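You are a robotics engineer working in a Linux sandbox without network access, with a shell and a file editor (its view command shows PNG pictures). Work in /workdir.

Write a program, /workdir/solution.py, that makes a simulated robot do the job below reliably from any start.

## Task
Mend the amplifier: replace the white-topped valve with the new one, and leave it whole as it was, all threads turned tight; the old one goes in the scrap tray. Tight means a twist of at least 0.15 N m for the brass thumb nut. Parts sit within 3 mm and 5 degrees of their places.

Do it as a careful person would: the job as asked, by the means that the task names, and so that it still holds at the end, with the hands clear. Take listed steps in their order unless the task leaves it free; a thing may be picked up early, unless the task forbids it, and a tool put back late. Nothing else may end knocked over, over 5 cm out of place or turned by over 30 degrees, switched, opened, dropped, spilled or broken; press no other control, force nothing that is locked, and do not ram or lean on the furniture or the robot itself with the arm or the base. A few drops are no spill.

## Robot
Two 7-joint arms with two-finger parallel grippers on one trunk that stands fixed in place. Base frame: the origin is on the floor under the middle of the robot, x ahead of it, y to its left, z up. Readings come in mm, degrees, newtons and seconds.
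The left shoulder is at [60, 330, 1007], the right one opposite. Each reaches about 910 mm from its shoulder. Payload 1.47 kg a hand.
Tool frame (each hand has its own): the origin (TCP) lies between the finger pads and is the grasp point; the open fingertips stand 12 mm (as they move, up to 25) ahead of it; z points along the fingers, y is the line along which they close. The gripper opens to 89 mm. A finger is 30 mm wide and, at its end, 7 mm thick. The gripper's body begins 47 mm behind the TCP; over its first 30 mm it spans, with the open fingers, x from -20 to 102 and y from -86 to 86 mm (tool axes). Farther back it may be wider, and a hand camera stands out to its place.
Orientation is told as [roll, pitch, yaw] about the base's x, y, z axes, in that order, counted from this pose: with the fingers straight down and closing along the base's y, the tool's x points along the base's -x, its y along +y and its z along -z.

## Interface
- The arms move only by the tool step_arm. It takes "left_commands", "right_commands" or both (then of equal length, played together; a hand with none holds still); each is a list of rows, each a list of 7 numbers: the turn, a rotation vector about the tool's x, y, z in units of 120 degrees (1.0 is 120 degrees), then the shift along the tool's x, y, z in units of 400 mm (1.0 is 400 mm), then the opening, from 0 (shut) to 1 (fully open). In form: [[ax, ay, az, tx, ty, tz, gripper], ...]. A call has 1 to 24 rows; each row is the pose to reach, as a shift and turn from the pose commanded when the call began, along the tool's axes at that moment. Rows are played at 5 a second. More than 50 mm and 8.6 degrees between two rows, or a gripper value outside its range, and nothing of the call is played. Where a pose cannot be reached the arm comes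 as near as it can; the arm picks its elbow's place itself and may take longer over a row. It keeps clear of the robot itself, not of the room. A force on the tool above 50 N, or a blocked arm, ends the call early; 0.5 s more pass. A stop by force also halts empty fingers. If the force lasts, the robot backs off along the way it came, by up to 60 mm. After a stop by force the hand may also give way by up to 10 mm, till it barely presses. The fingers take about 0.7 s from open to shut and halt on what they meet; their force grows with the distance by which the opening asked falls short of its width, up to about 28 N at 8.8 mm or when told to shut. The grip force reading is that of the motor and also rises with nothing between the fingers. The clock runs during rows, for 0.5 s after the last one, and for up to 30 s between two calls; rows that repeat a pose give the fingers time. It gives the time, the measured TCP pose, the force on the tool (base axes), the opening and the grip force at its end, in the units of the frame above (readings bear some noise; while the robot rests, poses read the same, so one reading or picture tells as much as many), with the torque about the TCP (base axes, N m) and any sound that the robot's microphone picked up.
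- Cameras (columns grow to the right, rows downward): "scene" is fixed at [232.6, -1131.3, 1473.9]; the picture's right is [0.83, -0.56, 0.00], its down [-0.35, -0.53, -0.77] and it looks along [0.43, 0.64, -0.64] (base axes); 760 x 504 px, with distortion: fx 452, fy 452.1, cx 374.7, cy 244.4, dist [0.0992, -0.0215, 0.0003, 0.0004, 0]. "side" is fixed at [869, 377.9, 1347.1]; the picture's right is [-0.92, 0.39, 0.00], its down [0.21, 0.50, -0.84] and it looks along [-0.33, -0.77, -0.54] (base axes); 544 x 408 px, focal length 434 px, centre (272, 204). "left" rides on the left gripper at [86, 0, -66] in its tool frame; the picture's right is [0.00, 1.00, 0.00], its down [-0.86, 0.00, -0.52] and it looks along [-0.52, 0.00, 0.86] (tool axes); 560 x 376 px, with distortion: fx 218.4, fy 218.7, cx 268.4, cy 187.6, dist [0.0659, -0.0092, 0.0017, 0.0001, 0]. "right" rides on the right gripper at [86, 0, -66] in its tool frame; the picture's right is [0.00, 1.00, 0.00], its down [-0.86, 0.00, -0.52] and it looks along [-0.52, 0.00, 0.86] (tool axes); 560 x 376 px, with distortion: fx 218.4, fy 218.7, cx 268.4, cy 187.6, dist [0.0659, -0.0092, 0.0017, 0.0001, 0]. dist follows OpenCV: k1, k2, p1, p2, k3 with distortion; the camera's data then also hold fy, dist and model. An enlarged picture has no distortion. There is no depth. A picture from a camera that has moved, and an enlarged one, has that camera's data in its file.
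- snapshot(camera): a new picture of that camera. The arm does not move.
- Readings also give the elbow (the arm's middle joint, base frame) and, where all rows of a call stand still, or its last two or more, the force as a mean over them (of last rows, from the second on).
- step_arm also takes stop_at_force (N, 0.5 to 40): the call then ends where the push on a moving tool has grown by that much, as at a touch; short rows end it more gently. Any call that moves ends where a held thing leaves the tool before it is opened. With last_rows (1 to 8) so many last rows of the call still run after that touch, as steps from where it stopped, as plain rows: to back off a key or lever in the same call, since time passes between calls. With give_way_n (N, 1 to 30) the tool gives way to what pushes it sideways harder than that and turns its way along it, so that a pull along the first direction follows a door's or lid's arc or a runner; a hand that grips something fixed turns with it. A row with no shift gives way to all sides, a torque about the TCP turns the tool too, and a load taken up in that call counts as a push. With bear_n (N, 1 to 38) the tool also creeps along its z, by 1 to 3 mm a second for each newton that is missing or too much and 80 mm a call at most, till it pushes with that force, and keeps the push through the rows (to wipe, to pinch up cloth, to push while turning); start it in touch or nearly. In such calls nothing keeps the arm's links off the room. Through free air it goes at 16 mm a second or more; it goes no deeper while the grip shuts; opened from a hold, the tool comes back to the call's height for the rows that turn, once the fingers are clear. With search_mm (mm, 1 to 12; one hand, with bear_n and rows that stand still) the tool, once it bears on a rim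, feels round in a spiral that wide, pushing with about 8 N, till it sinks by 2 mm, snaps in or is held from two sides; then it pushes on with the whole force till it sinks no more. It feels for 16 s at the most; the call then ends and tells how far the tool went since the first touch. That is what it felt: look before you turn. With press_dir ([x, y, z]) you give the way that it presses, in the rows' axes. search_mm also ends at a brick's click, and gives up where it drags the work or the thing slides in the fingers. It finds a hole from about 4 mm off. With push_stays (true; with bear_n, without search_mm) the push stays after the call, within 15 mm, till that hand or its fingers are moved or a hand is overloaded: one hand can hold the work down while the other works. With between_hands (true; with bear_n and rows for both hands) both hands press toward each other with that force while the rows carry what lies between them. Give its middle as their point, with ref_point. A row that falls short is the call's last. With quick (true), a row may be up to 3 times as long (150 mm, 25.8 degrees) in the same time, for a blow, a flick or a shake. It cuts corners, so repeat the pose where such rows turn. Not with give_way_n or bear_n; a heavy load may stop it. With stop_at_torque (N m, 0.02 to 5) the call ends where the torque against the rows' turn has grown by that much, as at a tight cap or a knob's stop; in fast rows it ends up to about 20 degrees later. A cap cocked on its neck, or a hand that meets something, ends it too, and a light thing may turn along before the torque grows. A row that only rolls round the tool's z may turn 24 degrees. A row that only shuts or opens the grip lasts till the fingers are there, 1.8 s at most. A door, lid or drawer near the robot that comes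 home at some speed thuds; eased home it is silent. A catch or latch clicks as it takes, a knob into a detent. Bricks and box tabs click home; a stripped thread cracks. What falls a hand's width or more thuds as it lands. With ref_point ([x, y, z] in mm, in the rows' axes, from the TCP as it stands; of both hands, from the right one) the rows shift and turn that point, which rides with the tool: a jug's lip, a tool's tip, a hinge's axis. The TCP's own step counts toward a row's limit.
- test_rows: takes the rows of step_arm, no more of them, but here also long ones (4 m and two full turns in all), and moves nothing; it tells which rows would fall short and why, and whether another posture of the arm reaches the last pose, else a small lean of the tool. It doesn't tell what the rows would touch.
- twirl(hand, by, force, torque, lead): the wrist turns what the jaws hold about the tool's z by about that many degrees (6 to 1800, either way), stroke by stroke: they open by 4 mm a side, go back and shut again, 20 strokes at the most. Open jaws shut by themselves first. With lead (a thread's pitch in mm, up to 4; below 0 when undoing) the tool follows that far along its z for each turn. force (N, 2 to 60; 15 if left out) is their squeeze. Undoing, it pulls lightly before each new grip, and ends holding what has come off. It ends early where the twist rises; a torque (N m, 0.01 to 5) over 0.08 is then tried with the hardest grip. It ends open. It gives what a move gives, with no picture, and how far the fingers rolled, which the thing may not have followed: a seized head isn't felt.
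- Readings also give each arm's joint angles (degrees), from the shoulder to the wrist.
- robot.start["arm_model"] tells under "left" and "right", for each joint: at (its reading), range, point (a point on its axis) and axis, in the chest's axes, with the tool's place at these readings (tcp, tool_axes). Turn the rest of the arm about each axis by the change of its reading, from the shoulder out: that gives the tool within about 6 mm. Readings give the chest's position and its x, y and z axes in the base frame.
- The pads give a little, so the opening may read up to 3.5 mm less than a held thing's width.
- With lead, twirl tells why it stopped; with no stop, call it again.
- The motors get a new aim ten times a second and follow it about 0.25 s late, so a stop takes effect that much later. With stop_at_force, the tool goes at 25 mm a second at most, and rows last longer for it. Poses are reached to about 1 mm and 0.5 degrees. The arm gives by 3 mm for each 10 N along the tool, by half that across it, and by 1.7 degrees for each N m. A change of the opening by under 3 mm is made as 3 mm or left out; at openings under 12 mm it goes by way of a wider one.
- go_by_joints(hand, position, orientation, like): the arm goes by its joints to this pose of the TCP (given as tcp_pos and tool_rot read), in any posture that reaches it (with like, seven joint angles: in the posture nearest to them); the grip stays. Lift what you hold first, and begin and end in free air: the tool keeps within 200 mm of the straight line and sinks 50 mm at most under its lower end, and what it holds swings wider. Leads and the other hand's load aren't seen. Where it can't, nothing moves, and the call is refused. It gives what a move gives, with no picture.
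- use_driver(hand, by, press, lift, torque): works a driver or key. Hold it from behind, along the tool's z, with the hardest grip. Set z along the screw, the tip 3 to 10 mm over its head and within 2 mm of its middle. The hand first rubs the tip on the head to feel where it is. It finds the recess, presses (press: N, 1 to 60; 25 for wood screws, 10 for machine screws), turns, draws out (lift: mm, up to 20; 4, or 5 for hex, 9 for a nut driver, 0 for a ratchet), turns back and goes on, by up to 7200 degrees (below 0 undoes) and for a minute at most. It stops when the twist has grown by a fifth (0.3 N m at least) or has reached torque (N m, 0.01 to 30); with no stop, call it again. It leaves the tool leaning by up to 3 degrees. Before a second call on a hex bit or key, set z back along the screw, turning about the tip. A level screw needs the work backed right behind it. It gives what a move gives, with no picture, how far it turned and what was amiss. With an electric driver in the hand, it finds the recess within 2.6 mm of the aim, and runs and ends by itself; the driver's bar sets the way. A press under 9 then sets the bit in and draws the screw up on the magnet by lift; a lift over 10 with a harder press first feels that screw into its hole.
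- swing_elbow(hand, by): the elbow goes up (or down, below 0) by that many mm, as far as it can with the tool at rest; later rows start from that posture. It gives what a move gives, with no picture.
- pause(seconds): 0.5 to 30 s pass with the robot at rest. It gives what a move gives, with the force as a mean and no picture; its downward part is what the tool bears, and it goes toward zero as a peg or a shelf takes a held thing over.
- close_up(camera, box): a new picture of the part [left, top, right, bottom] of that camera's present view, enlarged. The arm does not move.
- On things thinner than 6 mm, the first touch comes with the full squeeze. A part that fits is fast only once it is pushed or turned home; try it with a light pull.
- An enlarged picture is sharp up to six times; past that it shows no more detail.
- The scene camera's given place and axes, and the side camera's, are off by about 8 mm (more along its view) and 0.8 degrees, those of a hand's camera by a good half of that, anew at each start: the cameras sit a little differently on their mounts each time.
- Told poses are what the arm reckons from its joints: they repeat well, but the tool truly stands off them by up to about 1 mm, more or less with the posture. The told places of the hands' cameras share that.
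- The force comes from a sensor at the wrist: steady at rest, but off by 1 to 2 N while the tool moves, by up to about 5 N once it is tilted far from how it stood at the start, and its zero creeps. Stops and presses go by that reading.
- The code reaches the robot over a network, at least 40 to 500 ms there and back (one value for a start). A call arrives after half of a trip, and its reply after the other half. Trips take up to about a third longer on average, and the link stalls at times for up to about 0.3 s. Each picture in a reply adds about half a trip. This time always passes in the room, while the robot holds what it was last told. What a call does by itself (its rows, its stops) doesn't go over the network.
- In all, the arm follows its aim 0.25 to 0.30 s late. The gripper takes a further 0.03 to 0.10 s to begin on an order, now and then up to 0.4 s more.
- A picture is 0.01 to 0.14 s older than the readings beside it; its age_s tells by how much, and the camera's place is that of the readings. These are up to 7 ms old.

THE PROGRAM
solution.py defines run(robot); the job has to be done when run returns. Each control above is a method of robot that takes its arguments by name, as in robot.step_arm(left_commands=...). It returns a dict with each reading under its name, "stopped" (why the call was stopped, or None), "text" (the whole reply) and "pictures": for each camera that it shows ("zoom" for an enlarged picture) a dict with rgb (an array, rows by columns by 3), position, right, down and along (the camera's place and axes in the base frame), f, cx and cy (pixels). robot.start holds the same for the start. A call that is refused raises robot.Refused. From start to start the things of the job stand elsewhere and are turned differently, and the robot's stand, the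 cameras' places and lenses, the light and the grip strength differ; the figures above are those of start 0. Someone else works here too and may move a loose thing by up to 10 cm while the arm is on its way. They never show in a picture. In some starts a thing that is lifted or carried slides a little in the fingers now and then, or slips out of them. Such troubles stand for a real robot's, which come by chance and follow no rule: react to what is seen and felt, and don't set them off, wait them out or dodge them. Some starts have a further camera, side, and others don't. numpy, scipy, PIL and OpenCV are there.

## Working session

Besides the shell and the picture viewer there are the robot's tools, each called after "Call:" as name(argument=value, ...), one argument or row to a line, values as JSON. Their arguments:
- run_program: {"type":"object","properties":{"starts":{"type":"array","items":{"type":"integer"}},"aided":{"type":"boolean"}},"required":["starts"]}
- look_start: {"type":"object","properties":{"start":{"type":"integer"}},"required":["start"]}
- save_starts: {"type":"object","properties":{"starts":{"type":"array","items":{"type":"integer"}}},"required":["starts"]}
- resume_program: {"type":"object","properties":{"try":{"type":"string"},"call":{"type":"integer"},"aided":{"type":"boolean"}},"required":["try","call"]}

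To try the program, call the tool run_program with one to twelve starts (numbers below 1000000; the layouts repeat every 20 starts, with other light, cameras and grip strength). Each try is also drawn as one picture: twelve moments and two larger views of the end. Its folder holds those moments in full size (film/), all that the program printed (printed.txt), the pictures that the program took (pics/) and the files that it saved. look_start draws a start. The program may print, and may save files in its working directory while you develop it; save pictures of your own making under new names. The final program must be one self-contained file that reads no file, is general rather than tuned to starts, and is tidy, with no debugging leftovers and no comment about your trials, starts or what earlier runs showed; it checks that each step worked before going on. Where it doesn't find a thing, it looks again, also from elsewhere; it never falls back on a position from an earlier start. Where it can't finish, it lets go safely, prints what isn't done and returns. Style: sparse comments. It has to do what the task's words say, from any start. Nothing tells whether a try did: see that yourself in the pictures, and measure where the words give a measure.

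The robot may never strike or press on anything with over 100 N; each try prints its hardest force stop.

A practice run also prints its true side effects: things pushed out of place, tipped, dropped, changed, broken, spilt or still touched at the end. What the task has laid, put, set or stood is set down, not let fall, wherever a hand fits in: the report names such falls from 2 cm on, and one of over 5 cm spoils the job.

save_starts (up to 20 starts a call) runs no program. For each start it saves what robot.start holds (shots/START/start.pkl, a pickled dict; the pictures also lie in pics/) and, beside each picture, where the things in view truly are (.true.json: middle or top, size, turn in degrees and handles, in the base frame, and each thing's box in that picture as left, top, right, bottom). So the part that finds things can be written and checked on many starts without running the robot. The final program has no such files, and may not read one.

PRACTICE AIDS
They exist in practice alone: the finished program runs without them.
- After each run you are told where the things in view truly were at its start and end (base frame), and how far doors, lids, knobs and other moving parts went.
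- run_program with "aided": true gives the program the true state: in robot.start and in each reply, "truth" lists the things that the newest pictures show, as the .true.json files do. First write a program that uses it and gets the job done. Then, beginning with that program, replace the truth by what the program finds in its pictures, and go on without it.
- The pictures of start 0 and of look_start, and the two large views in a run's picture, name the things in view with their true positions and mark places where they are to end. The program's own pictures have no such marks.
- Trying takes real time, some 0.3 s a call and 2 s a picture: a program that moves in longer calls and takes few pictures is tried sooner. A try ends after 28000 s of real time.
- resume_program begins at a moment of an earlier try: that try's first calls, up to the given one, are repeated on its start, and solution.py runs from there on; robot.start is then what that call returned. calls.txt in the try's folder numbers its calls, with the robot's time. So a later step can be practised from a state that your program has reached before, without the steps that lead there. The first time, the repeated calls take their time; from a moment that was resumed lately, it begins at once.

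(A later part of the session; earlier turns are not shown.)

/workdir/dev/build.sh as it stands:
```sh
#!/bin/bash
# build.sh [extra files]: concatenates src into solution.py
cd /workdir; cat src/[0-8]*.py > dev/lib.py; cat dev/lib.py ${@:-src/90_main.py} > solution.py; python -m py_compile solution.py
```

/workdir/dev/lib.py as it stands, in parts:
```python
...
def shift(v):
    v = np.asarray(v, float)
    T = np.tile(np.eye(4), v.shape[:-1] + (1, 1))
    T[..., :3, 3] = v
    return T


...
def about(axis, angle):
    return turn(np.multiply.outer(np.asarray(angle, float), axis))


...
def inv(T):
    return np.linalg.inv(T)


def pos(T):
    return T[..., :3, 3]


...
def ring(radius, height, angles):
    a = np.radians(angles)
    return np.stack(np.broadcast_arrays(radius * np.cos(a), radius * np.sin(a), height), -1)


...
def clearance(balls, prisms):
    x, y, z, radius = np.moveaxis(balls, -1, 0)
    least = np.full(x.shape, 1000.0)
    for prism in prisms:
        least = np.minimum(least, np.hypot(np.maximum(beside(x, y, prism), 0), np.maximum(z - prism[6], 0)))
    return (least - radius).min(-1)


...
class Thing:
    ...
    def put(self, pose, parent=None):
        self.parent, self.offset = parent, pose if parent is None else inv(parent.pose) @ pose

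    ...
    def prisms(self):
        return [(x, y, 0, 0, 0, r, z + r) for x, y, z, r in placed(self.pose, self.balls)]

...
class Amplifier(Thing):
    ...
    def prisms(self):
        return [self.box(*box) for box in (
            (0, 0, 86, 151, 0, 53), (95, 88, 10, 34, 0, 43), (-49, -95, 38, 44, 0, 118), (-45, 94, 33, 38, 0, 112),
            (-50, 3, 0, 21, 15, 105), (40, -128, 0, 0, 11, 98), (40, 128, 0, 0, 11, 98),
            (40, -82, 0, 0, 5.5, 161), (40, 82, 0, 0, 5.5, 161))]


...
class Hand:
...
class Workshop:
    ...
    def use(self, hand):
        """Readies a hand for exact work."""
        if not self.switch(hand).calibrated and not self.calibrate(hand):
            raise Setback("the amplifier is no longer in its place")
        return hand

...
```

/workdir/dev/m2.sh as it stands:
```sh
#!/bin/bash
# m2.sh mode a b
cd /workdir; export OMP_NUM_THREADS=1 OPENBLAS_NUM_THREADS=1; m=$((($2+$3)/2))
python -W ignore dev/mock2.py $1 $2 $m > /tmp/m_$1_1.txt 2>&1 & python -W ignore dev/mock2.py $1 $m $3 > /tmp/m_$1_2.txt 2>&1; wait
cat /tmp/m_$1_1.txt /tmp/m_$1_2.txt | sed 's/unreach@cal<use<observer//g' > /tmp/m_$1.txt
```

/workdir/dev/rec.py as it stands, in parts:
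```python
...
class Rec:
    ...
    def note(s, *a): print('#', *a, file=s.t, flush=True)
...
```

```bash
cd /workdir && for f in $(grep -l "left the tool" runs/*/trace.txt); do echo "== $f"; grep -h -B1 -A0 "left the tool" $f | cut -c1-130 | grep -v '^--' | head -6; done | head -120
```

```text
== runs/011_start5/trace.txt
41 60 step_ r set_jaws<_run_code<_run_module_as_main [598.6 -283.0 928.9] [-0.5 0.2 85.1] F [0.0 0.1 0.9] T [-0.01 -0.01 -0.01] o 
42 60 step_ r _run_code<_run_module_as_main [599.3 -283.1 927.6] [-1.0 0.2 86.4] F [0.8 0.0 1.6] T [-0.02 -0.07 -0.01] o 0.0  stop
== runs/013_start14/trace.txt
96 210 step_ l glide<travel<carry<lay [577.1 434.2 961.6] [-0.2 0.3 -29.6] F [-0.1 -0.3 0.0] T [0.06 -0.01 0.0] o 22.9  
97 210 go_by l travel<carry<lay<store<unscrew [577.0 434.3 961.6] [-0.2 0.3 -29.6] F [-0.2 -0.4 0.0] T [0.06 -0.03 0.0] o 0.0  sto
== runs/015_start12/trace.txt
350 813 step_ l set_jaws<take<fetch<screw_on [629.4 -30.4 766.6] [0.2 0.0 75.1] F [-0.1 0.1 0.2] T [-0.01 0.0 0.0] o 24.0  
351 815 step_ l lift<fetch<screw_on [629.3 -30.2 811.2] [0.2 0.0 75.1] F [0.0 0.0 -0.2] T [0.0 0.02 0.0] o 0.0  stopped in row 5 (
== runs/021_start23/trace.txt
79 178 step_ r glide<travel<carry<lay [638.1 -324.3 1031.7] [0.1 0.0 -30.9] F [0.2 0.2 -0.3] T [-0.01 0.03 -0.01] o 24.1  
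80 182 go_by r travel<carry<lay<store<unscrew [729.7 -487.0 814.9] [0.0 0.0 137.7] F [0.1 0.6 -0.2] T [-0.08 0.03 -0.01] o 0.0  st
== runs/022_start35/trace.txt
154 352 step_ r set_jaws<take<pick<store<unscrew [698.6 -240.1 917.0] [0.2 0.0 -179.9] F [0.1 -0.3 0.3] T [0.0 0.01 -0.01] o 22.8 
155 355 step_ r lift<lift<pick<store<unscrew [698.9 -239.8 961.5] [0.1 0.0 -179.9] F [0.5 0.0 -0.1] T [0.0 0.08 -0.01] o 0.0 {'_fo
== runs/023_start52/trace.txt
350 646 step_ l set_jaws<take<pick<fetch<screw_on [641.6 381.7 767.2] [0.2 -0.2 -90.1] F [-0.1 -0.6 0.0] T [0.1 0.07 0.0] o 23.9  
351 649 step_ l lift<pick<fetch<screw_on [641.7 381.4 810.8] [0.2 -0.1 -90.1] F [0.3 -0.4 -0.4] T [0.08 0.06 -0.01] o 0.0 {'_force
== runs/023_start58/trace.txt
296 599 step_ r lift<pick<fetch<screw_on [640.4 -600.0 811.5] [-0.1 0.0 60.1] F [-0.4 0.0 -0.5] T [0.02 -0.05 -0.02] o 23.8 {'_for
297 603 go_by r travel<overlook<aim_at<screw_on [657.2 -311.1 921.0] [-0.2 0.0 -109.0] F [-0.7 -0.7 -0.9] T [0.13 -0.05 -0.01] o 0
== runs/023_start59/trace.txt
# route second nut 4.7 ('right', 'lean 0', array([ 0.,  0., 27.]), 'goal', array([600., 120., 740.]), 'tilt 0') 0.1s
139 339 step_ r glide<travel<carry<lay [583.8 33.9 945.9] [0.0 0.1 -6.3] F [-0.6 -0.2 -0.5] T [0.04 -0.07 0.02] o 0.0  heard: thud
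== runs/030_start61/trace.txt
33 91 step_ r set_jaws<take<pick<fetch<into_holder<gather [189.8 -720.1 774.6] [-21.4 45.8 112.6] F [-0.2 -0.4 0.3] T [0.05 0.01 0
34 94 step_ r lift<pick<fetch<into_holder<gather [189.5 -719.9 819.1] [-21.4 45.8 112.6] F [-0.5 -0.4 -0.2] T [0.01 -0.06 0.05] o 
231 510 step_ r set_jaws<take<pick<fetch<refit_bar [700.1 -339.3 766.3] [0.1 0.0 -150.5] F [-0.2 -0.4 0.5] T [0.08 -0.03 0.0] o 39
232 512 step_ r lift<pick<fetch<refit_bar [700.1 -339.7 795.7] [0.1 0.1 -150.5] F [-0.1 -0.2 0.2] T [0.03 0.01 -0.02] o 0.0 {'_for
== runs/030_start64/trace.txt
# route first nut 3.8 ('right', 'lean 0', array([ 0.,  0., 26.]), 'goal', array([ 620., -220.,  740.]), 'tilt 0') 0.1s
92 264 step_ r glide<travel<carry<lay [618.2 -73.1 1015.3] [-0.1 -0.1 -9.9] F [0.4 -0.2 0.0] T [0.04 0.07 0.0] o 0.0  stopped in r
== runs/030_start65/trace.txt
40 126 step_ r set_jaws<take<pick<fetch<into_holder<gather [756.0 -491.0 771.8] [0.1 -26.2 -94.6] F [-0.4 0.0 -0.1] T [0.0 -0.05 0
41 129 step_ r lift<pick<fetch<into_holder<gather [755.8 -490.9 816.5] [0.2 -26.2 -94.6] F [-0.4 0.1 -0.2] T [-0.03 -0.05 0.02] o 
```

```bash
cd /workdir && cat > dev/x_move.py <<'EOF'

def RESUME(repair, R):
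    """practice only: spoils what is known of a thing's place, as if it had been moved"""
    seed = int(abs(R.start['left_joint angles'][0] * 100) + R.start['pictures']['scene']['rgb'].sum() % 1000)
    rng = np.random.default_rng(seed)
    events = {('take', 'first nut'): 'amp', ('take', 'second nut'): 'amp', ('take', 'bar'): 'amp', ('take', 'old valve'): 'amp',
              ('aim_at', 'scrap tray'): 'tray', ('aim_at', 'valve holder'): 'holder', ('aim_at', 'socket'): 'amp', ('aim_at', 'amplifier'): 'amp'}
    keys = list(events); todo = [keys[i] for i in rng.choice(len(keys), 2, replace=False)]
    def spoil(key):
        if key not in todo: return
        todo.remove(key); t = getattr(repair, events[key]); T0 = t.pose
        for _ in range(100):
            d = ring(rng.uniform(35, 100), 0, rng.uniform(0, 360)); a = rng.uniform(-22, 22)
            T = shift(d) @ T0 @ about(Z, a)
            if t is repair.amp or clearance(np.r_[pos(T), 70][None], repair.amp.prisms() + repair.leaflet.prisms()) > 10: break
        t.put(T); R.note('SPOIL', key, np.round(d), round(a)); print('SPOIL', key, np.round(d), round(a))
    take0, aim0, over0 = Workshop.take, Workshop.aim_at, Hand.overlook
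    def take(w, thing, route):
        if thing.parent is w.amp and ('take', thing.name) in todo:
            w.use(route.hand); before = w.amp.pose; spoil(('take', thing.name))
            route = route._replace(place=w.amp.pose @ inv(before) @ route.place)
        take0(w, thing, route)
    def aim_at(w, hand, target, goal):
        key = 'aim_at', target.name
        if target is w.socket or target is w.amp:
            def overlook(h, *a):
                over0(h, *a); spoil(key); Hand.overlook = over0
            Hand.overlook = overlook
        else:
            place = inv(target.pose) @ goal; spoil(key); goal = target.pose @ place
        return aim0(w, hand, target, goal)
    Workshop.take, Workshop.aim_at = take, aim_at
TRIES = 6
EOF
dev/build.sh dev/rec.py dev/main.py dev/x_move.py; cat dev/sb.sh; (dev/m2.sh move 0 20 &)
```

```text
#!/bin/bash
# sb.sh run [before]: lines before each setback
for d in /workdir/runs/$1; do echo "=== $d"; grep -v "regrip\|twist<unscrew" $d/trace.txt | grep -B${2:-3} "SETBACK\|Traceback" | sed -E 's/ T \[[^]]*\]//' | cut -c1-${3:-210}; done
```

Call:
run_program(
  starts=[100,101,102,103,104,105,106,107],
  aided=true,
)

```text
start 100: the program ran to its end; ended at 898 s after 408 calls; force stops 0; side effects: none; picture: runs/033_start100/film.png
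truly, at the start (base frame, mm): valve power amplifier middle [706.0, -375.0, 821.0], turned -99.0 degrees; retaining bar middle [666.0, -369.0, 884.0], turned -99.0 degrees; valve middle [672.0, -334.0, 840.0], turned -99.0 degrees; valve middle [517.0, -827.0, 755.0], turned -2.0 degrees; brass thumb nut middle [679.0, -288.0, 897.0], turned -99.0 degrees; brass thumb nut middle [654.0, -451.0, 897.0], turned -99.0 degrees; white-topped valve middle [661.0, -405.0, 840.0], turned -99.0 degrees; poweramp scrap top [627.0, -109.0, 744.0], turned -113.0 degrees; scrap tray middle [627.0, -109.0, 755.0], turned -113.0 degrees; power amplifier presence knob middle [597.0, -477.0, 771.0], turned to 100.0 degrees (shut 0.0, open 270.0); power amplifier level knob middle [604.0, -433.0, 771.0], turned to 100.0 degrees (shut 0.0, open 270.0)
truly, at the end (base frame, mm): valve power amplifier middle [706.0, -375.0, 821.0], turned -99.0 degrees; retaining bar middle [667.0, -370.0, 884.0], turned -99.0 degrees; valve middle [672.0, -334.0, 840.0], turned -99.0 degrees; valve middle [660.0, -405.0, 840.0], turned -100.0 degrees; brass thumb nut middle [679.0, -288.0, 897.0], turned 76.0 degrees; brass thumb nut middle [654.0, -450.0, 897.0], turned 4.0 degrees; white-topped valve middle [638.0, -113.0, 759.0], turned 44.0 degrees; poweramp scrap top [627.0, -109.0, 744.0], turned -113.0 degrees
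truly, parts that move: power amplifier presence knob turns from 0 (shut) to 270 (open) degrees: 100 at the start, 100 to 100 on the way, 100 at the end; power amplifier level knob turns from 0 (shut) to 270 (open) degrees: 100 at the start, 100 to 100 on the way, 100 at the end
SPOIL ('take', 'second nut') [-71. -53.   0.] -18
Setback: there is no free way for the right hand
Setback: the second nut is no longer in its place
SPOIL ('take', 'bar') [-64. -24.   0.] -18
Setback: the bar is no longer in its place
done, calls 408

start 101: the program ran to its end; ended at 871 s after 387 calls; force stops 0; side effects: none; picture: runs/033_start101/film.png
truly, at the start (base frame, mm): valve power amplifier middle [405.0, -480.0, 821.0], turned -141.0 degrees; retaining bar middle [380.0, -448.0, 884.0], turned -141.0 degrees; valve middle [408.0, -426.0, 840.0], turned -141.0 degrees; valve middle [191.0, -714.0, 755.0], turned -137.0 degrees; brass thumb nut middle [444.0, -397.0, 897.0], turned -141.0 degrees; brass thumb nut middle [316.0, -500.0, 897.0], turned -141.0 degrees; white-topped valve middle [352.0, -471.0, 840.0], turned -141.0 degrees; poweramp scrap top [659.0, -165.0, 744.0], turned -133.0 degrees; power amplifier level knob middle [291.0, -453.0, 771.0], turned to 100.0 degrees (shut 0.0, open 270.0); power amplifier presence knob middle [256.0, -482.0, 771.0], turned to 100.0 degrees (shut 0.0, open 270.0); amplifier leaflet middle [636.0, -668.0, 873.0], turned -151.0 degrees
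truly, at the end (base frame, mm): valve power amplifier middle [405.0, -479.0, 821.0], turned -141.0 degrees; retaining bar middle [380.0, -448.0, 884.0], turned -141.0 degrees; valve middle [408.0, -426.0, 840.0], turned -141.0 degrees; valve middle [352.0, -471.0, 840.0], turned -142.0 degrees; brass thumb nut middle [444.0, -397.0, 897.0], turned 45.0 degrees; brass thumb nut middle [316.0, -500.0, 897.0], turned 37.0 degrees; white-topped valve middle [658.0, -177.0, 759.0], turned -169.0 degrees; poweramp scrap top [659.0, -165.0, 744.0], turned -133.0 degrees; power amplifier level knob middle [291.0, -453.0, 771.0], turned to 100.0 degrees (shut 0.0, open 270.0); power amplifier presence knob middle [256.0, -481.0, 771.0], turned to 100.0 degrees (shut 0.0, open 270.0)
truly, parts that move: power amplifier level knob turns from 0 (shut) to 270 (open) degrees: 100 at the start, 100 to 100 on the way, 100 at the end; power amplifier presence knob turns from 0 (shut) to 270 (open) degrees: 100 at the start, 100 to 100 on the way, 100 at the end
SPOIL ('take', 'second nut') [55. 62.  0.] -15
Setback: there is no free way for the right hand
Setback: the second nut is no longer in its place
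SPOIL ('take', 'old valve') [31. 39.  0.] -11
Setback: the old valve is no longer in its place
done, calls 387

start 102: the program ran to its end; ended at 1725 s after 768 calls; force stops 0; side effects: none; picture: runs/033_start102/film.png
truly, at the start (base frame, mm): valve power amplifier middle [694.0, -275.0, 821.0], turned -82.0 degrees; retaining bar middle [654.0, -280.0, 884.0], turned -82.0 degrees; valve middle [650.0, -245.0, 840.0], turned -82.0 degrees; valve middle [664.0, -617.0, 761.0], turned 49.0 degrees; brass thumb nut middle [643.0, -199.0, 897.0], turned -82.0 degrees; brass thumb nut middle [665.0, -362.0, 897.0], turned -82.0 degrees; white-topped valve middle [659.0, -316.0, 840.0], turned -82.0 degrees; poweramp scrap top [631.0, 65.0, 744.0], turned -76.0 degrees; scrap tray middle [631.0, 65.0, 755.0], turned -76.0 degrees; power amplifier level knob middle [612.0, -359.0, 771.0], turned to 100.0 degrees (shut 0.0, open 270.0)
truly, at the end (base frame, mm): valve power amplifier middle [694.0, -275.0, 821.0], turned -82.0 degrees; retaining bar middle [698.0, -327.0, 808.0], turned -87.0 degrees; valve middle [650.0, -245.0, 840.0], turned -82.0 degrees; valve middle [659.0, -316.0, 840.0], turned -83.0 degrees; brass thumb nut middle [579.0, -462.0, 746.0], turned -173.0 degrees; brass thumb nut middle [738.0, -502.0, 746.0], turned 26.0 degrees; white-topped valve middle [632.0, 59.0, 759.0], turned -113.0 degrees; poweramp scrap top [631.0, 65.0, 744.0], turned -76.0 degrees; power amplifier level knob middle [612.0, -359.0, 771.0], turned to 100.0 degrees (shut 0.0, open 270.0); power amplifier presence knob middle [618.0, -403.0, 771.0], turned to 100.0 degrees (shut 0.0, open 270.0); amplifier leaflet middle [970.0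, -380.0, 873.0], turned -99.0 degrees; scrap tray middle [631.0, 65.0, 755.0], turned -76.0 degrees; valve holder middle [627.0, -593.0, 752.0], turned -99.0 degrees
truly, parts that move: power amplifier level knob turns from 0 (shut) to 270 (open) degrees: 100 at the start, 100 to 100 on the way, 100 at the end; power amplifier presence knob turns from 0 (shut) to 270 (open) degrees: 100 at the start, 100 to 100 on the way, 100 at the end
SPOIL ('take', 'old valve') [57. 41.  0.] 3
Setback: the old valve is no longer in its place
SPOIL ('aim_at', 'amplifier') [-52. -83.   0.] 16
Setback: the bar slipped out of the fingers
Setback: the bar was not found
Setback: the bar was not found
Setback: the bar was not found
Setback: the bar was not found
Setback: the bar was not found
Not done: put the bar back

start 103: the program ran to its end; ended at 886 s after 397 calls; force stops 0; side effects: none; picture: runs/033_start103/film.png
truly, at the start (base frame, mm): valve power amplifier middle [681.0, -246.0, 821.0], turned -93.0 degrees; retaining bar middle [641.0, -244.0, 884.0], turned -93.0 degrees; valve middle [643.0, -208.0, 840.0], turned -93.0 degrees; valve middle [603.0, -633.0, 755.0], turned -93.0 degrees; brass thumb nut middle [645.0, -162.0, 897.0], turned -93.0 degrees; brass thumb nut middle [637.0, -326.0, 897.0], turned -93.0 degrees; white-topped valve middle [639.0, -280.0, 840.0], turned -93.0 degrees; poweramp scrap top [624.0, 204.0, 744.0], turned -68.0 degrees; power amplifier level knob middle [585.0, -313.0, 771.0], turned to 100.0 degrees (shut 0.0, open 270.0); power amplifier presence knob middle [583.0, -358.0, 771.0], turned to 100.0 degrees (shut 0.0, open 270.0)
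truly, at the end (base frame, mm): valve power amplifier middle [681.0, -246.0, 821.0], turned -93.0 degrees; retaining bar middle [642.0, -243.0, 884.0], turned -93.0 degrees; valve middle [643.0, -208.0, 840.0], turned -93.0 degrees; valve middle [639.0, -280.0, 840.0], turned -93.0 degrees; brass thumb nut middle [645.0, -162.0, 897.0], turned 69.0 degrees; brass thumb nut middle [637.0, -326.0, 897.0], turned 68.0 degrees; white-topped valve middle [632.0, 200.0, 759.0], turned -104.0 degrees; poweramp scrap top [624.0, 204.0, 744.0], turned -68.0 degrees
truly, parts that move: power amplifier level knob turns from 0 (shut) to 270 (open) degrees: 100 at the start, 100 to 100 on the way, 100 at the end; power amplifier presence knob turns from 0 (shut) to 270 (open) degrees: 100 at the start, 100 to 100 on the way, 100 at the end
SPOIL ('take', 'first nut') [ 32. -23.   0.] 21
Setback: the first nut is no longer in its place
SPOIL ('take', 'old valve') [ 38. -33.   0.] 19
Setback: the old valve is no longer in its place
done, calls 397

start 104: the program ran to its end; ended at 991 s after 392 calls; force stops 0; side effects: none; picture: runs/033_start104/film.png
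truly, at the start (base frame, mm): valve power amplifier middle [661.0, 7.0, 821.0], turned -92.0 degrees; retaining bar middle [621.0, 8.0, 884.0], turned -92.0 degrees; valve middle [622.0, 44.0, 840.0], turned -92.0 degrees; valve middle [576.0, -383.0, 755.0], turned -176.0 degrees; brass thumb nut middle [623.0, 90.0, 897.0], turned -92.0 degrees; brass thumb nut middle [618.0, -74.0, 897.0], turned -92.0 degrees; white-topped valve middle [620.0, -28.0, 840.0], turned -92.0 degrees; poweramp scrap top [625.0, 262.0, 744.0], turned -90.0 degrees; power amplifier presence knob middle [565.0, -108.0, 771.0], turned to 100.0 degrees (shut 0.0, open 270.0); power amplifier level knob middle [567.0, -63.0, 771.0], turned to 100.0 degrees (shut 0.0, open 270.0)
truly, at the end (base frame, mm): valve power amplifier middle [661.0, 7.0, 821.0], turned -92.0 degrees; retaining bar middle [620.0, 9.0, 884.0], turned -92.0 degrees; valve middle [622.0, 44.0, 840.0], turned -92.0 degrees; valve middle [619.0, -28.0, 840.0], turned -90.0 degrees; brass thumb nut middle [623.0, 90.0, 897.0], turned 45.0 degrees; brass thumb nut middle [618.0, -74.0, 897.0], turned 87.0 degrees; white-topped valve middle [624.0, 285.0, 759.0], turned 106.0 degrees; poweramp scrap top [625.0, 262.0, 744.0], turned -90.0 degrees
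truly, parts that move: power amplifier presence knob turns from 0 (shut) to 270 (open) degrees: 100 at the start, 100 to 100 on the way, 100 at the end; power amplifier level knob turns from 0 (shut) to 270 (open) degrees: 100 at the start, 100 to 100 on the way, 100 at the end
SPOIL ('take', 'bar') [-7. 83.  0.] 5
Setback: the bar is no longer in its place
SPOIL ('aim_at', 'scrap tray') [-1. 36.  0.] 16
Setback: the scrap tray was not in its place
done, calls 392

start 105: the program ran to its end; ended at 752 s after 362 calls; force stops 0; side effects: none; picture: runs/033_start105/film.png
truly, at the start (base frame, mm): valve power amplifier middle [667.0, -225.0, 821.0], turned -111.0 degrees; retaining bar middle [630.0, -211.0, 884.0], turned -111.0 degrees; valve middle [643.0, -177.0, 840.0], turned -111.0 degrees; valve middle [756.0, -505.0, 755.0], turned 176.0 degrees; brass thumb nut middle [659.0, -134.0, 897.0], turned -111.0 degrees; brass thumb nut middle [600.0, -287.0, 897.0], turned -111.0 degrees; white-topped valve middle [617.0, -245.0, 840.0], turned -111.0 degrees; poweramp scrap top [619.0, 146.0, 744.0], turned -99.0 degrees; scrap tray middle [619.0, 146.0, 755.0], turned -99.0 degrees
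truly, at the end (base frame, mm): valve power amplifier middle [667.0, -225.0, 821.0], turned -111.0 degrees; retaining bar middle [630.0, -211.0, 884.0], turned -111.0 degrees; valve middle [643.0, -177.0, 840.0], turned -111.0 degrees; valve middle [616.0, -244.0, 840.0], turned -110.0 degrees; brass thumb nut middle [659.0, -134.0, 897.0], turned 41.0 degrees; brass thumb nut middle [600.0, -287.0, 897.0], turned 52.0 degrees; white-topped valve middle [631.0, 147.0, 759.0], turned 73.0 degrees; poweramp scrap top [619.0, 146.0, 744.0], turned -99.0 degrees
truly, parts that move: power amplifier level knob turns from 0 (shut) to 270 (open) degrees: 100 at the start, 100 to 100 on the way, 100 at the end; power amplifier presence knob turns from 0 (shut) to 270 (open) degrees: 100 at the start, 100 to 100 on the way, 100 at the end
SPOIL ('aim_at', 'valve holder') [ 57. -45.   0.] -3
Setback: the valve holder was not in its place
SPOIL ('take', 'first nut') [-45. -25.   0.] -2
Setback: the first nut is no longer in its place
done, calls 362

start 106: the program ran to its end; ended at 2301 s after 956 calls; force stops 0; side effects: poweramp bar is still touched; picture: runs/033_start106/film.png
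truly, at the start (base frame, mm): valve power amplifier middle [696.0, 86.0, 821.0], turned -104.0 degrees; retaining bar middle [657.0, 96.0, 884.0], turned -104.0 degrees; valve middle [666.0, 131.0, 840.0], turned -104.0 degrees; valve middle [556.0, -220.0, 755.0], turned -54.0 degrees; brass thumb nut middle [677.0, 175.0, 897.0], turned -104.0 degrees; brass thumb nut middle [637.0, 16.0, 897.0], turned -104.0 degrees; white-topped valve middle [648.0, 61.0, 840.0], turned -104.0 degrees; poweramp scrap top [630.0, 399.0, 744.0], turned -92.0 degrees; power amplifier presence knob middle [578.0, -5.0, 771.0], turned to 100.0 degrees (shut 0.0, open 270.0); power amplifier level knob middle [589.0, 38.0, 771.0], turned to 100.0 degrees (shut 0.0, open 270.0); scrap tray middle [630.0, 399.0, 755.0], turned -92.0 degrees
truly, at the end (base frame, mm): valve power amplifier middle [696.0, 86.0, 821.0], turned -104.0 degrees; retaining bar middle [614.0, 494.0, 987.0], turned 109.0 degrees; valve middle [666.0, 131.0, 840.0], turned -104.0 degrees; valve middle [648.0, 60.0, 840.0], turned -104.0 degrees; brass thumb nut middle [563.0, -120.0, 746.0], turned -52.0 degrees; white-topped valve middle [619.0, 390.0, 759.0], turned -140.0 degrees; poweramp scrap top [630.0, 399.0, 744.0], turned -92.0 degrees; scrap tray middle [630.0, 399.0, 755.0], turned -92.0 degrees
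truly, parts that move: power amplifier presence knob turns from 0 (shut) to 270 (open) degrees: 100 at the start, 100 to 100 on the way, 100 at the end; power amplifier level knob turns from 0 (shut) to 270 (open) degrees: 100 at the start, 100 to 100 on the way, 100 at the end
SPOIL ('take', 'bar') [22. 55.  0.] 15
Setback: the bar is no longer in its place
SPOIL ('aim_at', 'amplifier') [ 5. 52.  0.] 6
Setback: the amplifier was not found
Setback: the amplifier was not found
Setback: the amplifier was not found
Setback: the amplifier was not found
Setback: the amplifier was not found
Setback: the amplifier was not found
Not done: put the bar back

start 107: the program ran to its end; ended at 1019 s after 425 calls; force stops 0; side effects: none; picture: runs/033_start107/film.png
truly, at the start (base frame, mm): valve power amplifier middle [662.0, 187.0, 821.0], turned -76.0 degrees; retaining bar middle [623.0, 177.0, 884.0], turned -76.0 degrees; valve middle [615.0, 212.0, 840.0], turned -76.0 degrees; valve middle [565.0, -18.0, 755.0], turned 127.0 degrees; brass thumb nut middle [603.0, 257.0, 897.0], turned -76.0 degrees; brass thumb nut middle [643.0, 98.0, 897.0], turned -76.0 degrees; white-topped valve middle [632.0, 142.0, 840.0], turned -76.0 degrees; poweramp scrap top [613.0, 539.0, 744.0], turned -93.0 degrees; scrap tray middle [613.0, 539.0, 755.0], turned -93.0 degrees
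truly, at the end (base frame, mm): valve power amplifier middle [662.0, 187.0, 821.0], turned -76.0 degrees; retaining bar middle [623.0, 176.0, 884.0], turned -76.0 degrees; valve middle [614.0, 212.0, 841.0], turned -73.0 degrees; valve middle [632.0, 142.0, 840.0], turned -76.0 degrees; brass thumb nut middle [604.0, 257.0, 897.0], turned 75.0 degrees; brass thumb nut middle [643.0, 98.0, 897.0], turned 99.0 degrees; white-topped valve middle [600.0, 547.0, 759.0], turned -146.0 degrees; poweramp scrap top [613.0, 539.0, 744.0], turned -93.0 degrees
truly, parts that move: power amplifier level knob turns from 0 (shut) to 270 (open) degrees: 100 at the start, 100 to 100 on the way, 100 at the end; power amplifier presence knob turns from 0 (shut) to 270 (open) degrees: 100 at the start, 100 to 100 on the way, 100 at the end
SPOIL ('take', 'first nut') [-56. -41.   0.] 14
Setback: the first nut is no longer in its place
SPOIL ('aim_at', 'socket') [24. 72.  0.] 11
Setback: the socket was not in its place
done, calls 425
```

```bash
cd /workdir; grep -A14 -B6 "SPOIL ('aim_at" runs/033_start102/trace.txt | sed -E 's/ T \[[^]]*\]//' | cut -c1-220; echo; grep -A60 -B4 "SPOIL ('aim_at" runs/033_start106/trace.txt | sed -E 's/ T \[[^]]*\]//' | cut -c1-200; cat dev/t_show.py; cat /tmp/m_move.txt | cut -c1-260
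```

```text
243 504 step_ r glide<take<take<pick<fetch<refit_bar [681.1 -39.8 805.9] [0.0 -0.1 -164.4] F [0.1 0.1 0.0] o 58.4  
244 507 step_ r glide<take<take<pick<fetch<refit_bar [680.9 -39.2 765.8] [0.0 -0.1 -164.4] F [-0.3 0.0 0.1] o 58.4 {'_force': 6} 
245 508 step_ r set_jaws<take<take<pick<fetch<refit_bar [681.0 -39.2 766.1] [0.0 -0.1 -164.4] F [0.5 0.0 -0.1] o 39.1  
246 511 step_ r lift<pick<fetch<refit_bar [680.7 -38.8 811.3] [0.0 0.0 -164.4] F [0.0 0.0 -0.8] o 39.1 {'_force': 22} 
247 513 step_ r glide<arch<travel<overlook<overlook<aim_at [680.0 -38.7 964.1] [0.0 -0.1 -164.5] F [0.2 0.2 -0.4] o 39.1  
248 516 step_ r glide<arch<travel<overlook<overlook<aim_at [584.8 -243.0 963.5] [0.0 -0.3 -81.6] F [-0.1 0.4 -0.6] o 39.1  
# SPOIL ('aim_at', 'amplifier') [-52. -83.   0.] 16
# fit amplifier reach 7 sup 0.19 moved [-4.3  3.7  0. ] err [-55.2 -77.2   0. ] yaw -69.9/-82.0 tilt 0.0/0 0.2s
250 520 step_ r glide<arch<travel<<genexpr><face<glances [581.7 -387.8 946.2] [0.0 13.2 -152.6] F [-0.1 0.1 -0.7] o 39.1  
# fit amplifier reach 7 sup 0.13 moved [-7.1 -3.9  0. ] err [-58.  -84.8   0. ] yaw -64.7/-82.0 tilt 0.0/0 0.3s
252 523 step_ r glide<arch<travel<<genexpr><face<glances [616.2 -375.7 955.2] [1.6 3.3 -132.2] F [-0.3 0.1 -0.3] o 39.1  
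# fit amplifier reach 7 sup 0.17 moved [-4.2 -8.9  0. ] err [-55.2 -89.7   0. ] yaw -65.8/-82.0 tilt 0.0/0 0.3s
254 529 step_ r glide<arch<travel<<genexpr><face<lookouts [596.2 -314.8 958.3] [-15.3 0.2 65.7] F [0.2 0.0 -0.7] o 38.9  
256 531 step_ r glide<arch<travel<<genexpr><face<calibrate [726.6 -313.6 1007.8] [-10.0 -4.5 88.7] F [0.0 0.1 -0.9] o 39.1  
258 534 step_ r glide<arch<travel<<genexpr><face<calibrate [713.7 -317.5 1005.9] [-1.6 3.3 149.1] F [-0.2 0.1 -0.7] o 38.9  
260 537 step_ r glide<arch<travel<<genexpr><face<calibrate [713.2 -352.8 1005.3] [1.8 3.4 -150.3] F [-0.5 0.4 -1.0] o 38.9  
262 540 step_ r glide<arch<travel<<genexpr><face<calibrate [726.4 -358.2 1007.6] [10.0 -4.3 -89.7] F [0.0 0.1 -0.3] o 38.9  
# cal right [-0.48 -2.65  2.99] [ 0.38 -0.05  0.02] err [ 59.  -60.9   0. ] yaw 42.0/-82.0 tilt 0.0/0 7.0s
264 551 go_by r travel<<genexpr><face<calibrate<search [666.3 -310.0 1008.0] [-9.8 -4.2 89.0] F [0.0 0.1 -0.8] o 38.9  
266 554 step_ r glide<arch<travel<<genexpr><face<calibrate [674.7 -333.5 1011.2] [-3.3 -6.8 149.5] F [-0.1 0.0 -0.7] o 38.9  
268 557 step_ r glide<arch<travel<<genexpr><face<calibrate [674.9 -332.6 1011.3] [3.5 -6.6 -150.3] F [-0.2 -0.2 -0.8] o 38.9  

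285 592 step_ l glide<take<take<pick<fetch<refit_bar [540.4 200.5 766.2] [0.1 0.1 89.9] F [-0.6 -0.2 -0.1] o 57.6 {'_force': 6} 
286 594 step_ l set_jaws<take<take<pick<fetch<refit_bar [540.4 200.5 766.3] [0.1 0.1 89.9] F [-0.6 -0.1 0.4] o 38.9  
287 596 step_ l lift<pick<fetch<refit_bar [539.7 200.6 810.6] [0.1 0.1 89.9] F [-0.3 -0.2 -0.9] o 38.9 {'_force': 22} 
288 598 step_ l glide<arch<travel<overlook<overlook<aim_at [586.9 60.4 949.5] [0.0 0.1 75.8] F [-0.2 -0.4 -1.0] o 38.9  
# SPOIL ('aim_at', 'amplifier') [ 5. 52.  0.] 6
# fit amplifier reach 7 sup 0.13 moved [ 7.  -5.4  0. ] err [11.2 46.2  0. ] yaw -94.8/-104.0 tilt 0.0/0 0.3s
290 602 step_ l glide<arch<travel<<genexpr><face<glances [631.7 146.1 945.9] [0.0 13.0 173.0] F [0.1 -0.1 -0.8] o 38.9  
# fit amplifier reach 7 sup 0.22 moved [-5.7  6.9  0. ] err [-1.5 58.6  0. ] yaw -101.1/-104.0 tilt 0.0/0 0.3s
292 605 step_ l glide<arch<travel<<genexpr><face<glances [669.7 124.9 954.6] [1.7 3.3 -146.6] F [-0.3 -0.1 -0.7] o 38.9  
# fit amplifier reach 7 sup 0.14 moved [-1.9 -6.   0. ] err [ 2.3 45.6  0. ] yaw -100.1/-104.0 tilt 0.0/0 0.3s
294 608 step_ l glide<arch<travel<<genexpr><face<lookouts [589.0 103.3 935.1] [19.7 19.0 -121.0] F [0.9 0.2 -0.7] o 38.9  
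296 613 go_by l travel<<genexpr><face<calibrate<search [713.6 85.8 1003.1] [-15.5 -0.1 86.3] F [0.4 -0.2 -0.9] o 38.9  
298 616 step_ l glide<arch<travel<<genexpr><face<calibrate [689.3 61.3 997.8] [-9.5 9.5 146.0] F [0.1 0.2 -0.9] o 38.9  
300 618 step_ l glide<arch<travel<<genexpr><face<calibrate [699.3 86.0 998.2] [9.5 9.3 169.7] F [-0.1 -0.5 -1.1] o 38.9  
302 621 step_ l glide<arch<travel<<genexpr><face<calibrate [699.8 50.9 1002.4] [15.2 -0.1 -130.3] F [-0.1 -0.3 -1.1] o 38.9  
# cal left [ 2.83 -0.8  -0.76] [-0.12  0.   -0.06] err [ 57.2 -36.4   0. ] yaw 54.0/-104.0 tilt 0.0/0 7.1s
304 632 step_ l glide<arch<travel<<genexpr><face<calibrate [706.3 123.4 1002.8] [-15.1 -0.2 88.8] F [0.2 0.1 -0.7] o 38.9  
306 635 step_ l glide<arch<travel<<genexpr><face<calibrate [692.0 97.5 1001.4] [-7.7 6.7 149.3] F [0.1 -0.3 -0.7] o 38.9  
308 637 step_ l glide<arch<travel<<genexpr><face<calibrate [699.2 116.7 1002.1] [7.7 6.8 172.1] F [-0.3 -0.5 -1.2] o 38.9  
310 640 step_ l glide<arch<travel<<genexpr><face<calibrate [694.1 87.2 1002.7] [15.3 0.1 -127.7] F [0.2 -0.5 -1.2] o 38.9  
# cal left [ 2.83 -0.8  -0.76] [-0.12  0.   -0.06] err [51.2  2.6  0. ] yaw 154.0/-104.0 tilt 0.0/0 6.6s
312 648 step_ l glide<arch<travel<<genexpr><face<lookouts [689.3 181.2 991.9] [9.9 -4.3 -155.9] F [-0.6 -0.6 -0.9] o 38.9  
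314 653 step_ l glide<arch<travel<<genexpr><face<calibrate [687.8 66.0 1008.5] [-10.0 -4.2 64.4] F [0.0 0.0 -0.6] o 38.9  
316 656 step_ l glide<arch<travel<<genexpr><face<calibrate [656.2 50.4 1004.3] [-5.1 4.3 144.5] F [-0.2 -0.1 -0.8] o 38.9  
318 658 step_ l glide<arch<travel<<genexpr><face<calibrate [660.1 58.9 1004.2] [5.1 4.4 166.2] F [-0.3 -0.4 -1.0] o 38.9  
320 662 step_ l glide<arch<travel<<genexpr><face<calibrate [668.5 25.1 1007.7] [10.0 -4.2 -114.0] F [-0.3 -0.5 -1.0] o 38.9  
# cal left [ 2.83 -0.8  -0.76] [-0.12  0.   -0.06] err [  6.2 -51.4   0. ] yaw -66.0/-104.0 tilt 0.0/0 7.2s
# REFUSED go_by_joints it found no way there; nothing moved
323 671 go_by l travel<<genexpr><face<calibrate [685.8 47.9 994.7] [2.8 12.8 176.5] F [0.3 -0.3 -1.0] o 38.9  
324 673 go_by l travel<<genexpr><face<calibrate [696.5 50.7 995.3] [-18.9 5.7 102.5] F [0.4 -0.1 -0.8] o 38.9  
326 675 step_ l glide<arch<travel<<genexpr><face<calibrate [701.7 48.7 998.1] [-9.5 9.4 123.5] F [0.3 -0.3 -0.7] o 38.9  
328 678 step_ l glide<arch<travel<<genexpr><face<calibrate [694.0 32.1 998.3] [9.6 9.6 -172.6] F [0.0 -0.6 -1.2] o 38.9  
330 680 step_ l glide<arch<travel<<genexpr><face<calibrate [689.1 35.0 995.6] [18.8 5.7 -151.3] F [-0.1 -0.7 -1.1] o 38.9  
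# cal left [ 2.83 -0.8  -0.76] [-0.12  0.   -0.06] err [ 60.2 -72.4   0. ] yaw 22.0/-104.0 tilt 0.0/0 6.6s
332 689 step_ l glide<arch<travel<<genexpr><face<lookouts [650.4 85.4 1005.5] [-15.1 0.2 141.5] F [0.2 0.2 -0.5] o 38.9  
334 692 step_ l glide<arch<travel<<genexpr><face<calibrate [721.2 423.0 1007.6] [-10.0 -4.2 95.6] F [0.2 0.2 -0.4] o 38.9  
336 696 step_ l glide<arch<travel<<genexpr><face<calibrate [703.2 392.6 1004.2] [-5.3 4.4 174.7] F [0.0 -0.5 -0.6] o 38.9  
338 698 step_ l glide<arch<travel<<genexpr><face<calibrate [702.1 402.2 1004.6] [5.1 4.6 -163.4] F [-0.2 -0.4 -0.8] o 38.9  
340 701 step_ l glide<arch<travel<<genexpr><face<calibrate [726.1 376.5 1007.9] [10.0 -4.2 -83.3] F [-0.1 -0.2 -0.7] o 38.9  
# cal left [ 2.83 -0.8  -0.76] [-0.12  0.   -0.06] err [ 54.2 316.6   0. ] yaw -2.0/-104.0 tilt 0.0/0 6.6s
342 713 go_by l travel<<genexpr><face<calibrate<search [692.7 118.3 1007.7] [-9.8 -4.3 69.1] F [0.0 -0.4 -0.7] o 38.9  
344 716 step_ l glide<arch<travel<<genexpr><face<calibrate [663.9 99.7 1004.3] [-5.0 4.4 148.8] F [0.1 -0.2 -0.5] o 38.9  
346 718 step_ l glide<arch<travel<<genexpr><face<calibrate [667.5 109.6 1004.1] [5.0 4.3 170.2] F [-0.5 -0.6 -0.7] o 38.9  
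348 722 step_ l glide<arch<travel<<genexpr><face<calibrate [677.3 75.0 1007.6] [10.0 -4.1 -109.7] F [-0.3 -0.5 -0.6] o 38.9  
# cal left [ 2.83 -0.8  -0.76] [-0.12  0.   -0.06] err [14.2  1.6  0. ] yaw -126.0/-104.0 tilt 0.0/0 6.8s
350 730 go_by l travel<<genexpr><face<lookouts<search<find [652.1 111.2 1079.1] [-7.7 6.9 151.9] F [0.1 -0.3 -0.8] o 38.9  
352 735 step_ l glide<arch<travel<<genexpr><face<calibrate [713.6 513.9 1008.0] [-9.9 -4.3 103.2] F [0.1 -0.1 -0.3] o 38.9  
354 739 step_ l glide<arch<travel<<genexpr><face<calibrate [699.8 480.5 1004.4] [-5.1 4.6 -177.1] F [0.1 -0.3 -0.3] o 38.9  
356 741 step_ l glide<arch<travel<<genexpr><face<calibrate [698.2 491.7 1004.8] [5.0 4.4 -155.6] F [-0.2 -0.5 -0.5] o 38.9  
358 744 step_ l glide<arch<travel<<genexpr><face<calibrate [724.2 469.7 1008.2] [10.0 -4.1 -75.6] F [0.1 -0.5 -0.6] o 38.9  
# cal left [ 2.83 -0.8  -0.76] [-0.12  0.   -0.06] err [ 49.2 411.6   0. ] yaw -10.0/-104.0 tilt 0.0/0 6.9s
# REFUSED go_by_joints it found no way there; nothing moved
361 756 go_by l travel<<genexpr><face<calibrate [722.1 476.6 1001.1] [-0.1 9.0 -167.6] F [0.1 -0.5 -0.4] o 38.9  
362 759 go_by l travel<<genexpr><face<calibrate [724.5 485.0 1008.5] [-9.9 -4.1 100.8] F [0.3 0.1 -0.5] o 38.9  
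364 762 step_ l glide<arch<travel<<genexpr><face<calibrate [709.2 453.3 1004.4] [-4.9 4.4 179.9] F [0.0 -0.4 -0.3] o 38.9  
366 764 step_ l glide<arch<travel<<genexpr><face<calibrate [707.5 463.9 1004.8] [4.7 4.5 -157.9] F [-0.1 -0.6 -0.6] o 38.9  
368 769 step_ l glide<arch<travel<<genexpr><face<calibrate [733.0 440.7 1008.1] [9.8 -4.3 -77.8] F [0.1 -0.2 -0.8] o 38.9  
# cal left [ 2.83 -0.8  -0.76] [-0.12  0.   -0.06] err [ 59.2 381.6   0. ] yaw -2.0/-104.0 tilt 0.0/0 8.7s
# REFUSED go_by_joints it found no way there; nothing moved
372 780 go_by l travel<<genexpr><face<calibrate [734.1 398.2 999.5] [2.1 11.1 -163.3] F [0.3 0.1 -0.5] o 38.9  
373 782 go_by l travel<<genexpr><face<calibrate [735.2 337.3 1002.9] [-15.3 -0.3 107.4] F [0.4 0.0 -0.1] o 38.9  
375 785 step_ l glide<arch<travel<<genexpr><face<calibrate [730.3 308.0 1002.0] [-7.8 6.5 167.5] F [0.3 -0.2 0.0] o 38.9  
377 787 step_ l glide<arch<travel<<genexpr><face<calibrate [730.9 329.8 1001.6] [7.8 6.4 -169.6] F [0.0 -0.8 -1.0] o 38.9  
379 790 step_ l glide<arch<travel<<genexpr><face<calibrate [734.7 299.5 1002.7] [15.4 0.0 -109.2] F [0.3 -0.6 -0.9] o 38.9  
# cal left [ 2.83 -0.8  -0.76] [-0.12  0.   -0.06] err [ 89.2 231.6   0. ] yaw -170.0/-104.0 tilt 0.0/0 9.1s
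import sys; sys.path.insert(0,'dev')
from logs import *; import lib as L; from lib import *
# usage: t_show.py cols run:n ...
K={'amplifier':Amplifier,'scrap tray':Tray,'valve holder':Holder,'bar':Bar,'first nut':Nut,'second nut':Nut,'socket':Socket}
ims=[]; cache={}
for a in sys.argv[2:]:
    run,n=a.split(':'); V=cache.setdefault(run,None) or full(run,L); cache[run]=V
    v=[v for v in V if v.n>=int(n)][0]; v0=v.rgb
    for f in v.fits[-3:]:
        v.rgb=v0; im=draw(v,L,K.get(f['thing'],Valve)('a').outline,f['pose'],1)
        m=(im!=v0).any(-1); out=v0.copy() if f is v.fits[-3:][0] else out; out[m]=im[m]
    ims.append(cv2.putText((out if v.fits else v0).copy(),'%s:%d'%(run[4:],v.n),(5,20),0,.6,(255,255,0),2))
sheet(ims,int(sys.argv[1]))
move 0 L0 ok 341 42s unreach@cal<survey<attempt nR78 fR0 sR0 bR0 oR20 nR16 bR0 sR0 fR0 ['MOVED new valve', 'MOVED bar'] 
move 1 L1 ok 332 101s nR35 fR0 sR0 bR0 oR20 nR0 bR0 sR0 fR0 ['MOVED bar', 'MOVED second nut'] 
move 2 L2 ok 341 110s unreach@cal<survey<attempt nR90 fR0 sR0 bR10 oR20 nR0 bR10 sR0 fR0 ['MOVED new valve', 'MOVED new valve'] 
move 3 L3 ok 335 58s unreach@cal<survey<attempt nR35 fR0 sR0 bR0 oR20 nR0 bR0 sR0 fR0 ['MOVED bar', 'MOVED bar'] 
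move 4 L4 ok 340 61s unreach@cal<survey<attempt nR65 fR0 sL0 bR0 oL10 nR0 bR0 sL0 fR0 ['MOVED new valve', 'MOVED new valve'] 
move 5 L5 ok 344 52s nR65 fR0 sR0 bR0 oR30 nR0 bR0 sR0 fR0 ['MOVED new valve', 'MOVED new valve'] 
move 6 L6 ok 354 40s unreach@cal<survey<attempt nR35 fL0 sL0 bL0 oL10 nR8 bL0 sL0 fL0 ['MOVED new valve', 'MOVED second nut'] 
move 7 L7 ok 362 44s unreach@cal<survey<attempt nL130 nR65 fL0 sL0 bL0 oL10 nL8 bL10 sL0 fL0 ['MOVED new valve', 'MOVED bar'] 
move 8 L8 ok 361 88s unreach@cal<survey<attempt nR65 fR0 sR0 bR0 oL20 nR0 bR0 sR0 fL0 fR0 ['MOVED second nut', 'MOVED first nut'] 
move 9 L9 ok 313 71s nR65 fR0 sR0 bR0 oR10 nR0 bR0 sR0 fR0  
move 10 L10 ok 330 36s unreach@cal<survey<attempt nR78 fR0 sR0 bR10 oR30 nR8 bR10 sR0 fR0 ['MOVED new valve', 'MOVED first nut'] 
move 11 L11 ok 448 111s unreach@cal<survey<attempt nR65 fR12 sL0 bL0 oL20 nR0 nR8 bL20 sL0 fR12 ['MOVED new valve', 'MOVED bar'] 
move 12 L12 ok 370 124s unreach@cal<survey<attempt nR65 fL0 sL0 bL10 oL20 nR0 nL24 bL10 sL0 fL0 ['MOVED new valve', 'MOVED new valve'] 
move 13 L13 FAILED put the bar back 434 156s nR110 nR65 fR0 sR0 bR0 oL30 nR0 ['MOVED bar', 'DRAG bar True 30', 'MOVED bar', 'DRAG bar True 30', 'DRAG bar True 30', 'DRAG bar True 30', 'DRAG bar True 30', 'DRAG bar True 30', 'DRAG bar True 30', 'DRAG bar True 3
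move 14 L14 ok 352 43s unreach@cal<survey<attempt nL110 nL65 fL0 sL0 bL0 oL10 nL24 nL16 bL0 sL0 fL0  
move 15 L15 ok 332 37s nR35 fR0 sR0 bR0 oR10 nR0 bR0 sR0 fR0 ['MOVED new valve'] 
move 16 L16 ok 344 61s unreach@cal<survey<attempt nL65 fL0 sL0 bL0 oL20 nR16 bL0 sL0 fL0 ['MOVED new valve', 'MOVED new valve'] 
move 17 L17 ok 413 96s unreach@cal<survey<attempt nR65 fR8 sL0 bL0 oL20 nR8 bL0 sL0 fR8 ['MOVED new valve', 'MOVED second nut'] 
move 18 L18 ok 336 46s unreach@cal<survey<attempt nR65 fR0 sR0 bR0 oR20 nR0 bR0 sR0 fR0 ['MOVED new valve', 'MOVED second nut'] 
move 19 L19 ok 337 40s nR65 fR0 sR0 bR0 oL20 nR0 bR0 sR0 fR0 ['MOVED new valve', 'MOVED bar'] 
```

```bash
cd /workdir && python -W ignore dev/t_show.py 3 033_start106:289 033_start106:295 033_start106:297 033_start106:301 033_start106:313 033_start106:333 033_start106:351 033_start102:255 033_start102:257; grep -B8 -A3 "SETBACK the bar slipped" runs/033_start102/trace.txt | sed -E 's/ T \[[^]]*\]//' | cut -c1-250; grep "^move 13" /tmp/m_move.txt
```

```text
313 666 step_ r glide<arch<travel<<genexpr><face<calibrate [416.6 -816.5 1010.6] [-3.6 -6.5 96.0] F [-0.1 -0.2 -0.4] o 38.9  
315 669 step_ r glide<arch<travel<<genexpr><face<calibrate [416.9 -815.7 1010.8] [3.4 -6.5 156.5] F [-0.2 0.4 -0.4] o 38.9  
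317 672 step_ r glide<arch<travel<<genexpr><face<calibrate [393.9 -822.2 1008.8] [10.1 -4.2 -143.1] F [-0.4 -0.1 -0.8] o 38.9  
# cal right [-0.48 -2.65  2.99] [ 0.38 -0.05  0.02] err [-266.  -555.9    0. ] yaw -138.0/-82.0 tilt 0.0/0 7.2s
319 686 go_by r travel<<genexpr><face<calibrate<search [670.0 -279.2 1007.5] [-10.0 -4.4 91.9] F [-0.1 -0.1 -0.7] o 38.9  
321 689 step_ r glide<arch<travel<<genexpr><face<calibrate [672.7 -324.3 1007.7] [-10.0 -4.2 171.6] F [-0.3 0.2 -1.2] o 38.9  
323 692 step_ r glide<arch<travel<<genexpr><face<calibrate [670.2 -279.2 1008.0] [9.9 -4.0 -166.5] F [-0.2 0.0 -0.8] o 38.9  
325 695 step_ r glide<arch<travel<<genexpr><face<calibrate [672.0 -324.7 1007.7] [9.9 -4.3 -86.5] F [-0.1 0.1 -0.2] o 0.0  stopped in row 12 (right hand): the held thing left the tool
# SETBACK the bar slipped out of the fingers
326 697 step_ r set_jaws<recover [672.0 -324.9 1007.8] [9.9 -4.3 -86.6] F [0.0 0.4 -0.2] o 34.0  
327 699 step_ r glide<recover [666.5 -322.6 1037.2] [9.9 -4.3 -86.6] F [-0.1 0.3 0.0] o 34.0 {'_force': 25} 
328 703 go_by r travel<<genexpr><face<lookouts<search<find [593.4 -312.5 948.3] [5.6 50.9 -163.8] F [-0.2 -0.1 -0.3] o 34.0  
move 13 L13 FAILED put the bar back 434 156s nR110 nR65 fR0 sR0 bR0 oL30 nR0 ['MOVED bar', 'DRAG bar True 30', 'MOVED bar', 'DRAG bar True 30', 'DRAG bar True 30', 'DRAG bar True 30', 'DRAG bar True 30', 'DRAG bar True 30', 'DRAG bar True 30', 'DRAG bar True 30', 'DRAG bar True 30', 'DRAG bar True 30', 'DRAG bar True 30', 'DRAG bar True 30', 'DRAG bar True 30'] {'no hand can bring the bar where it belongs': 3}
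```

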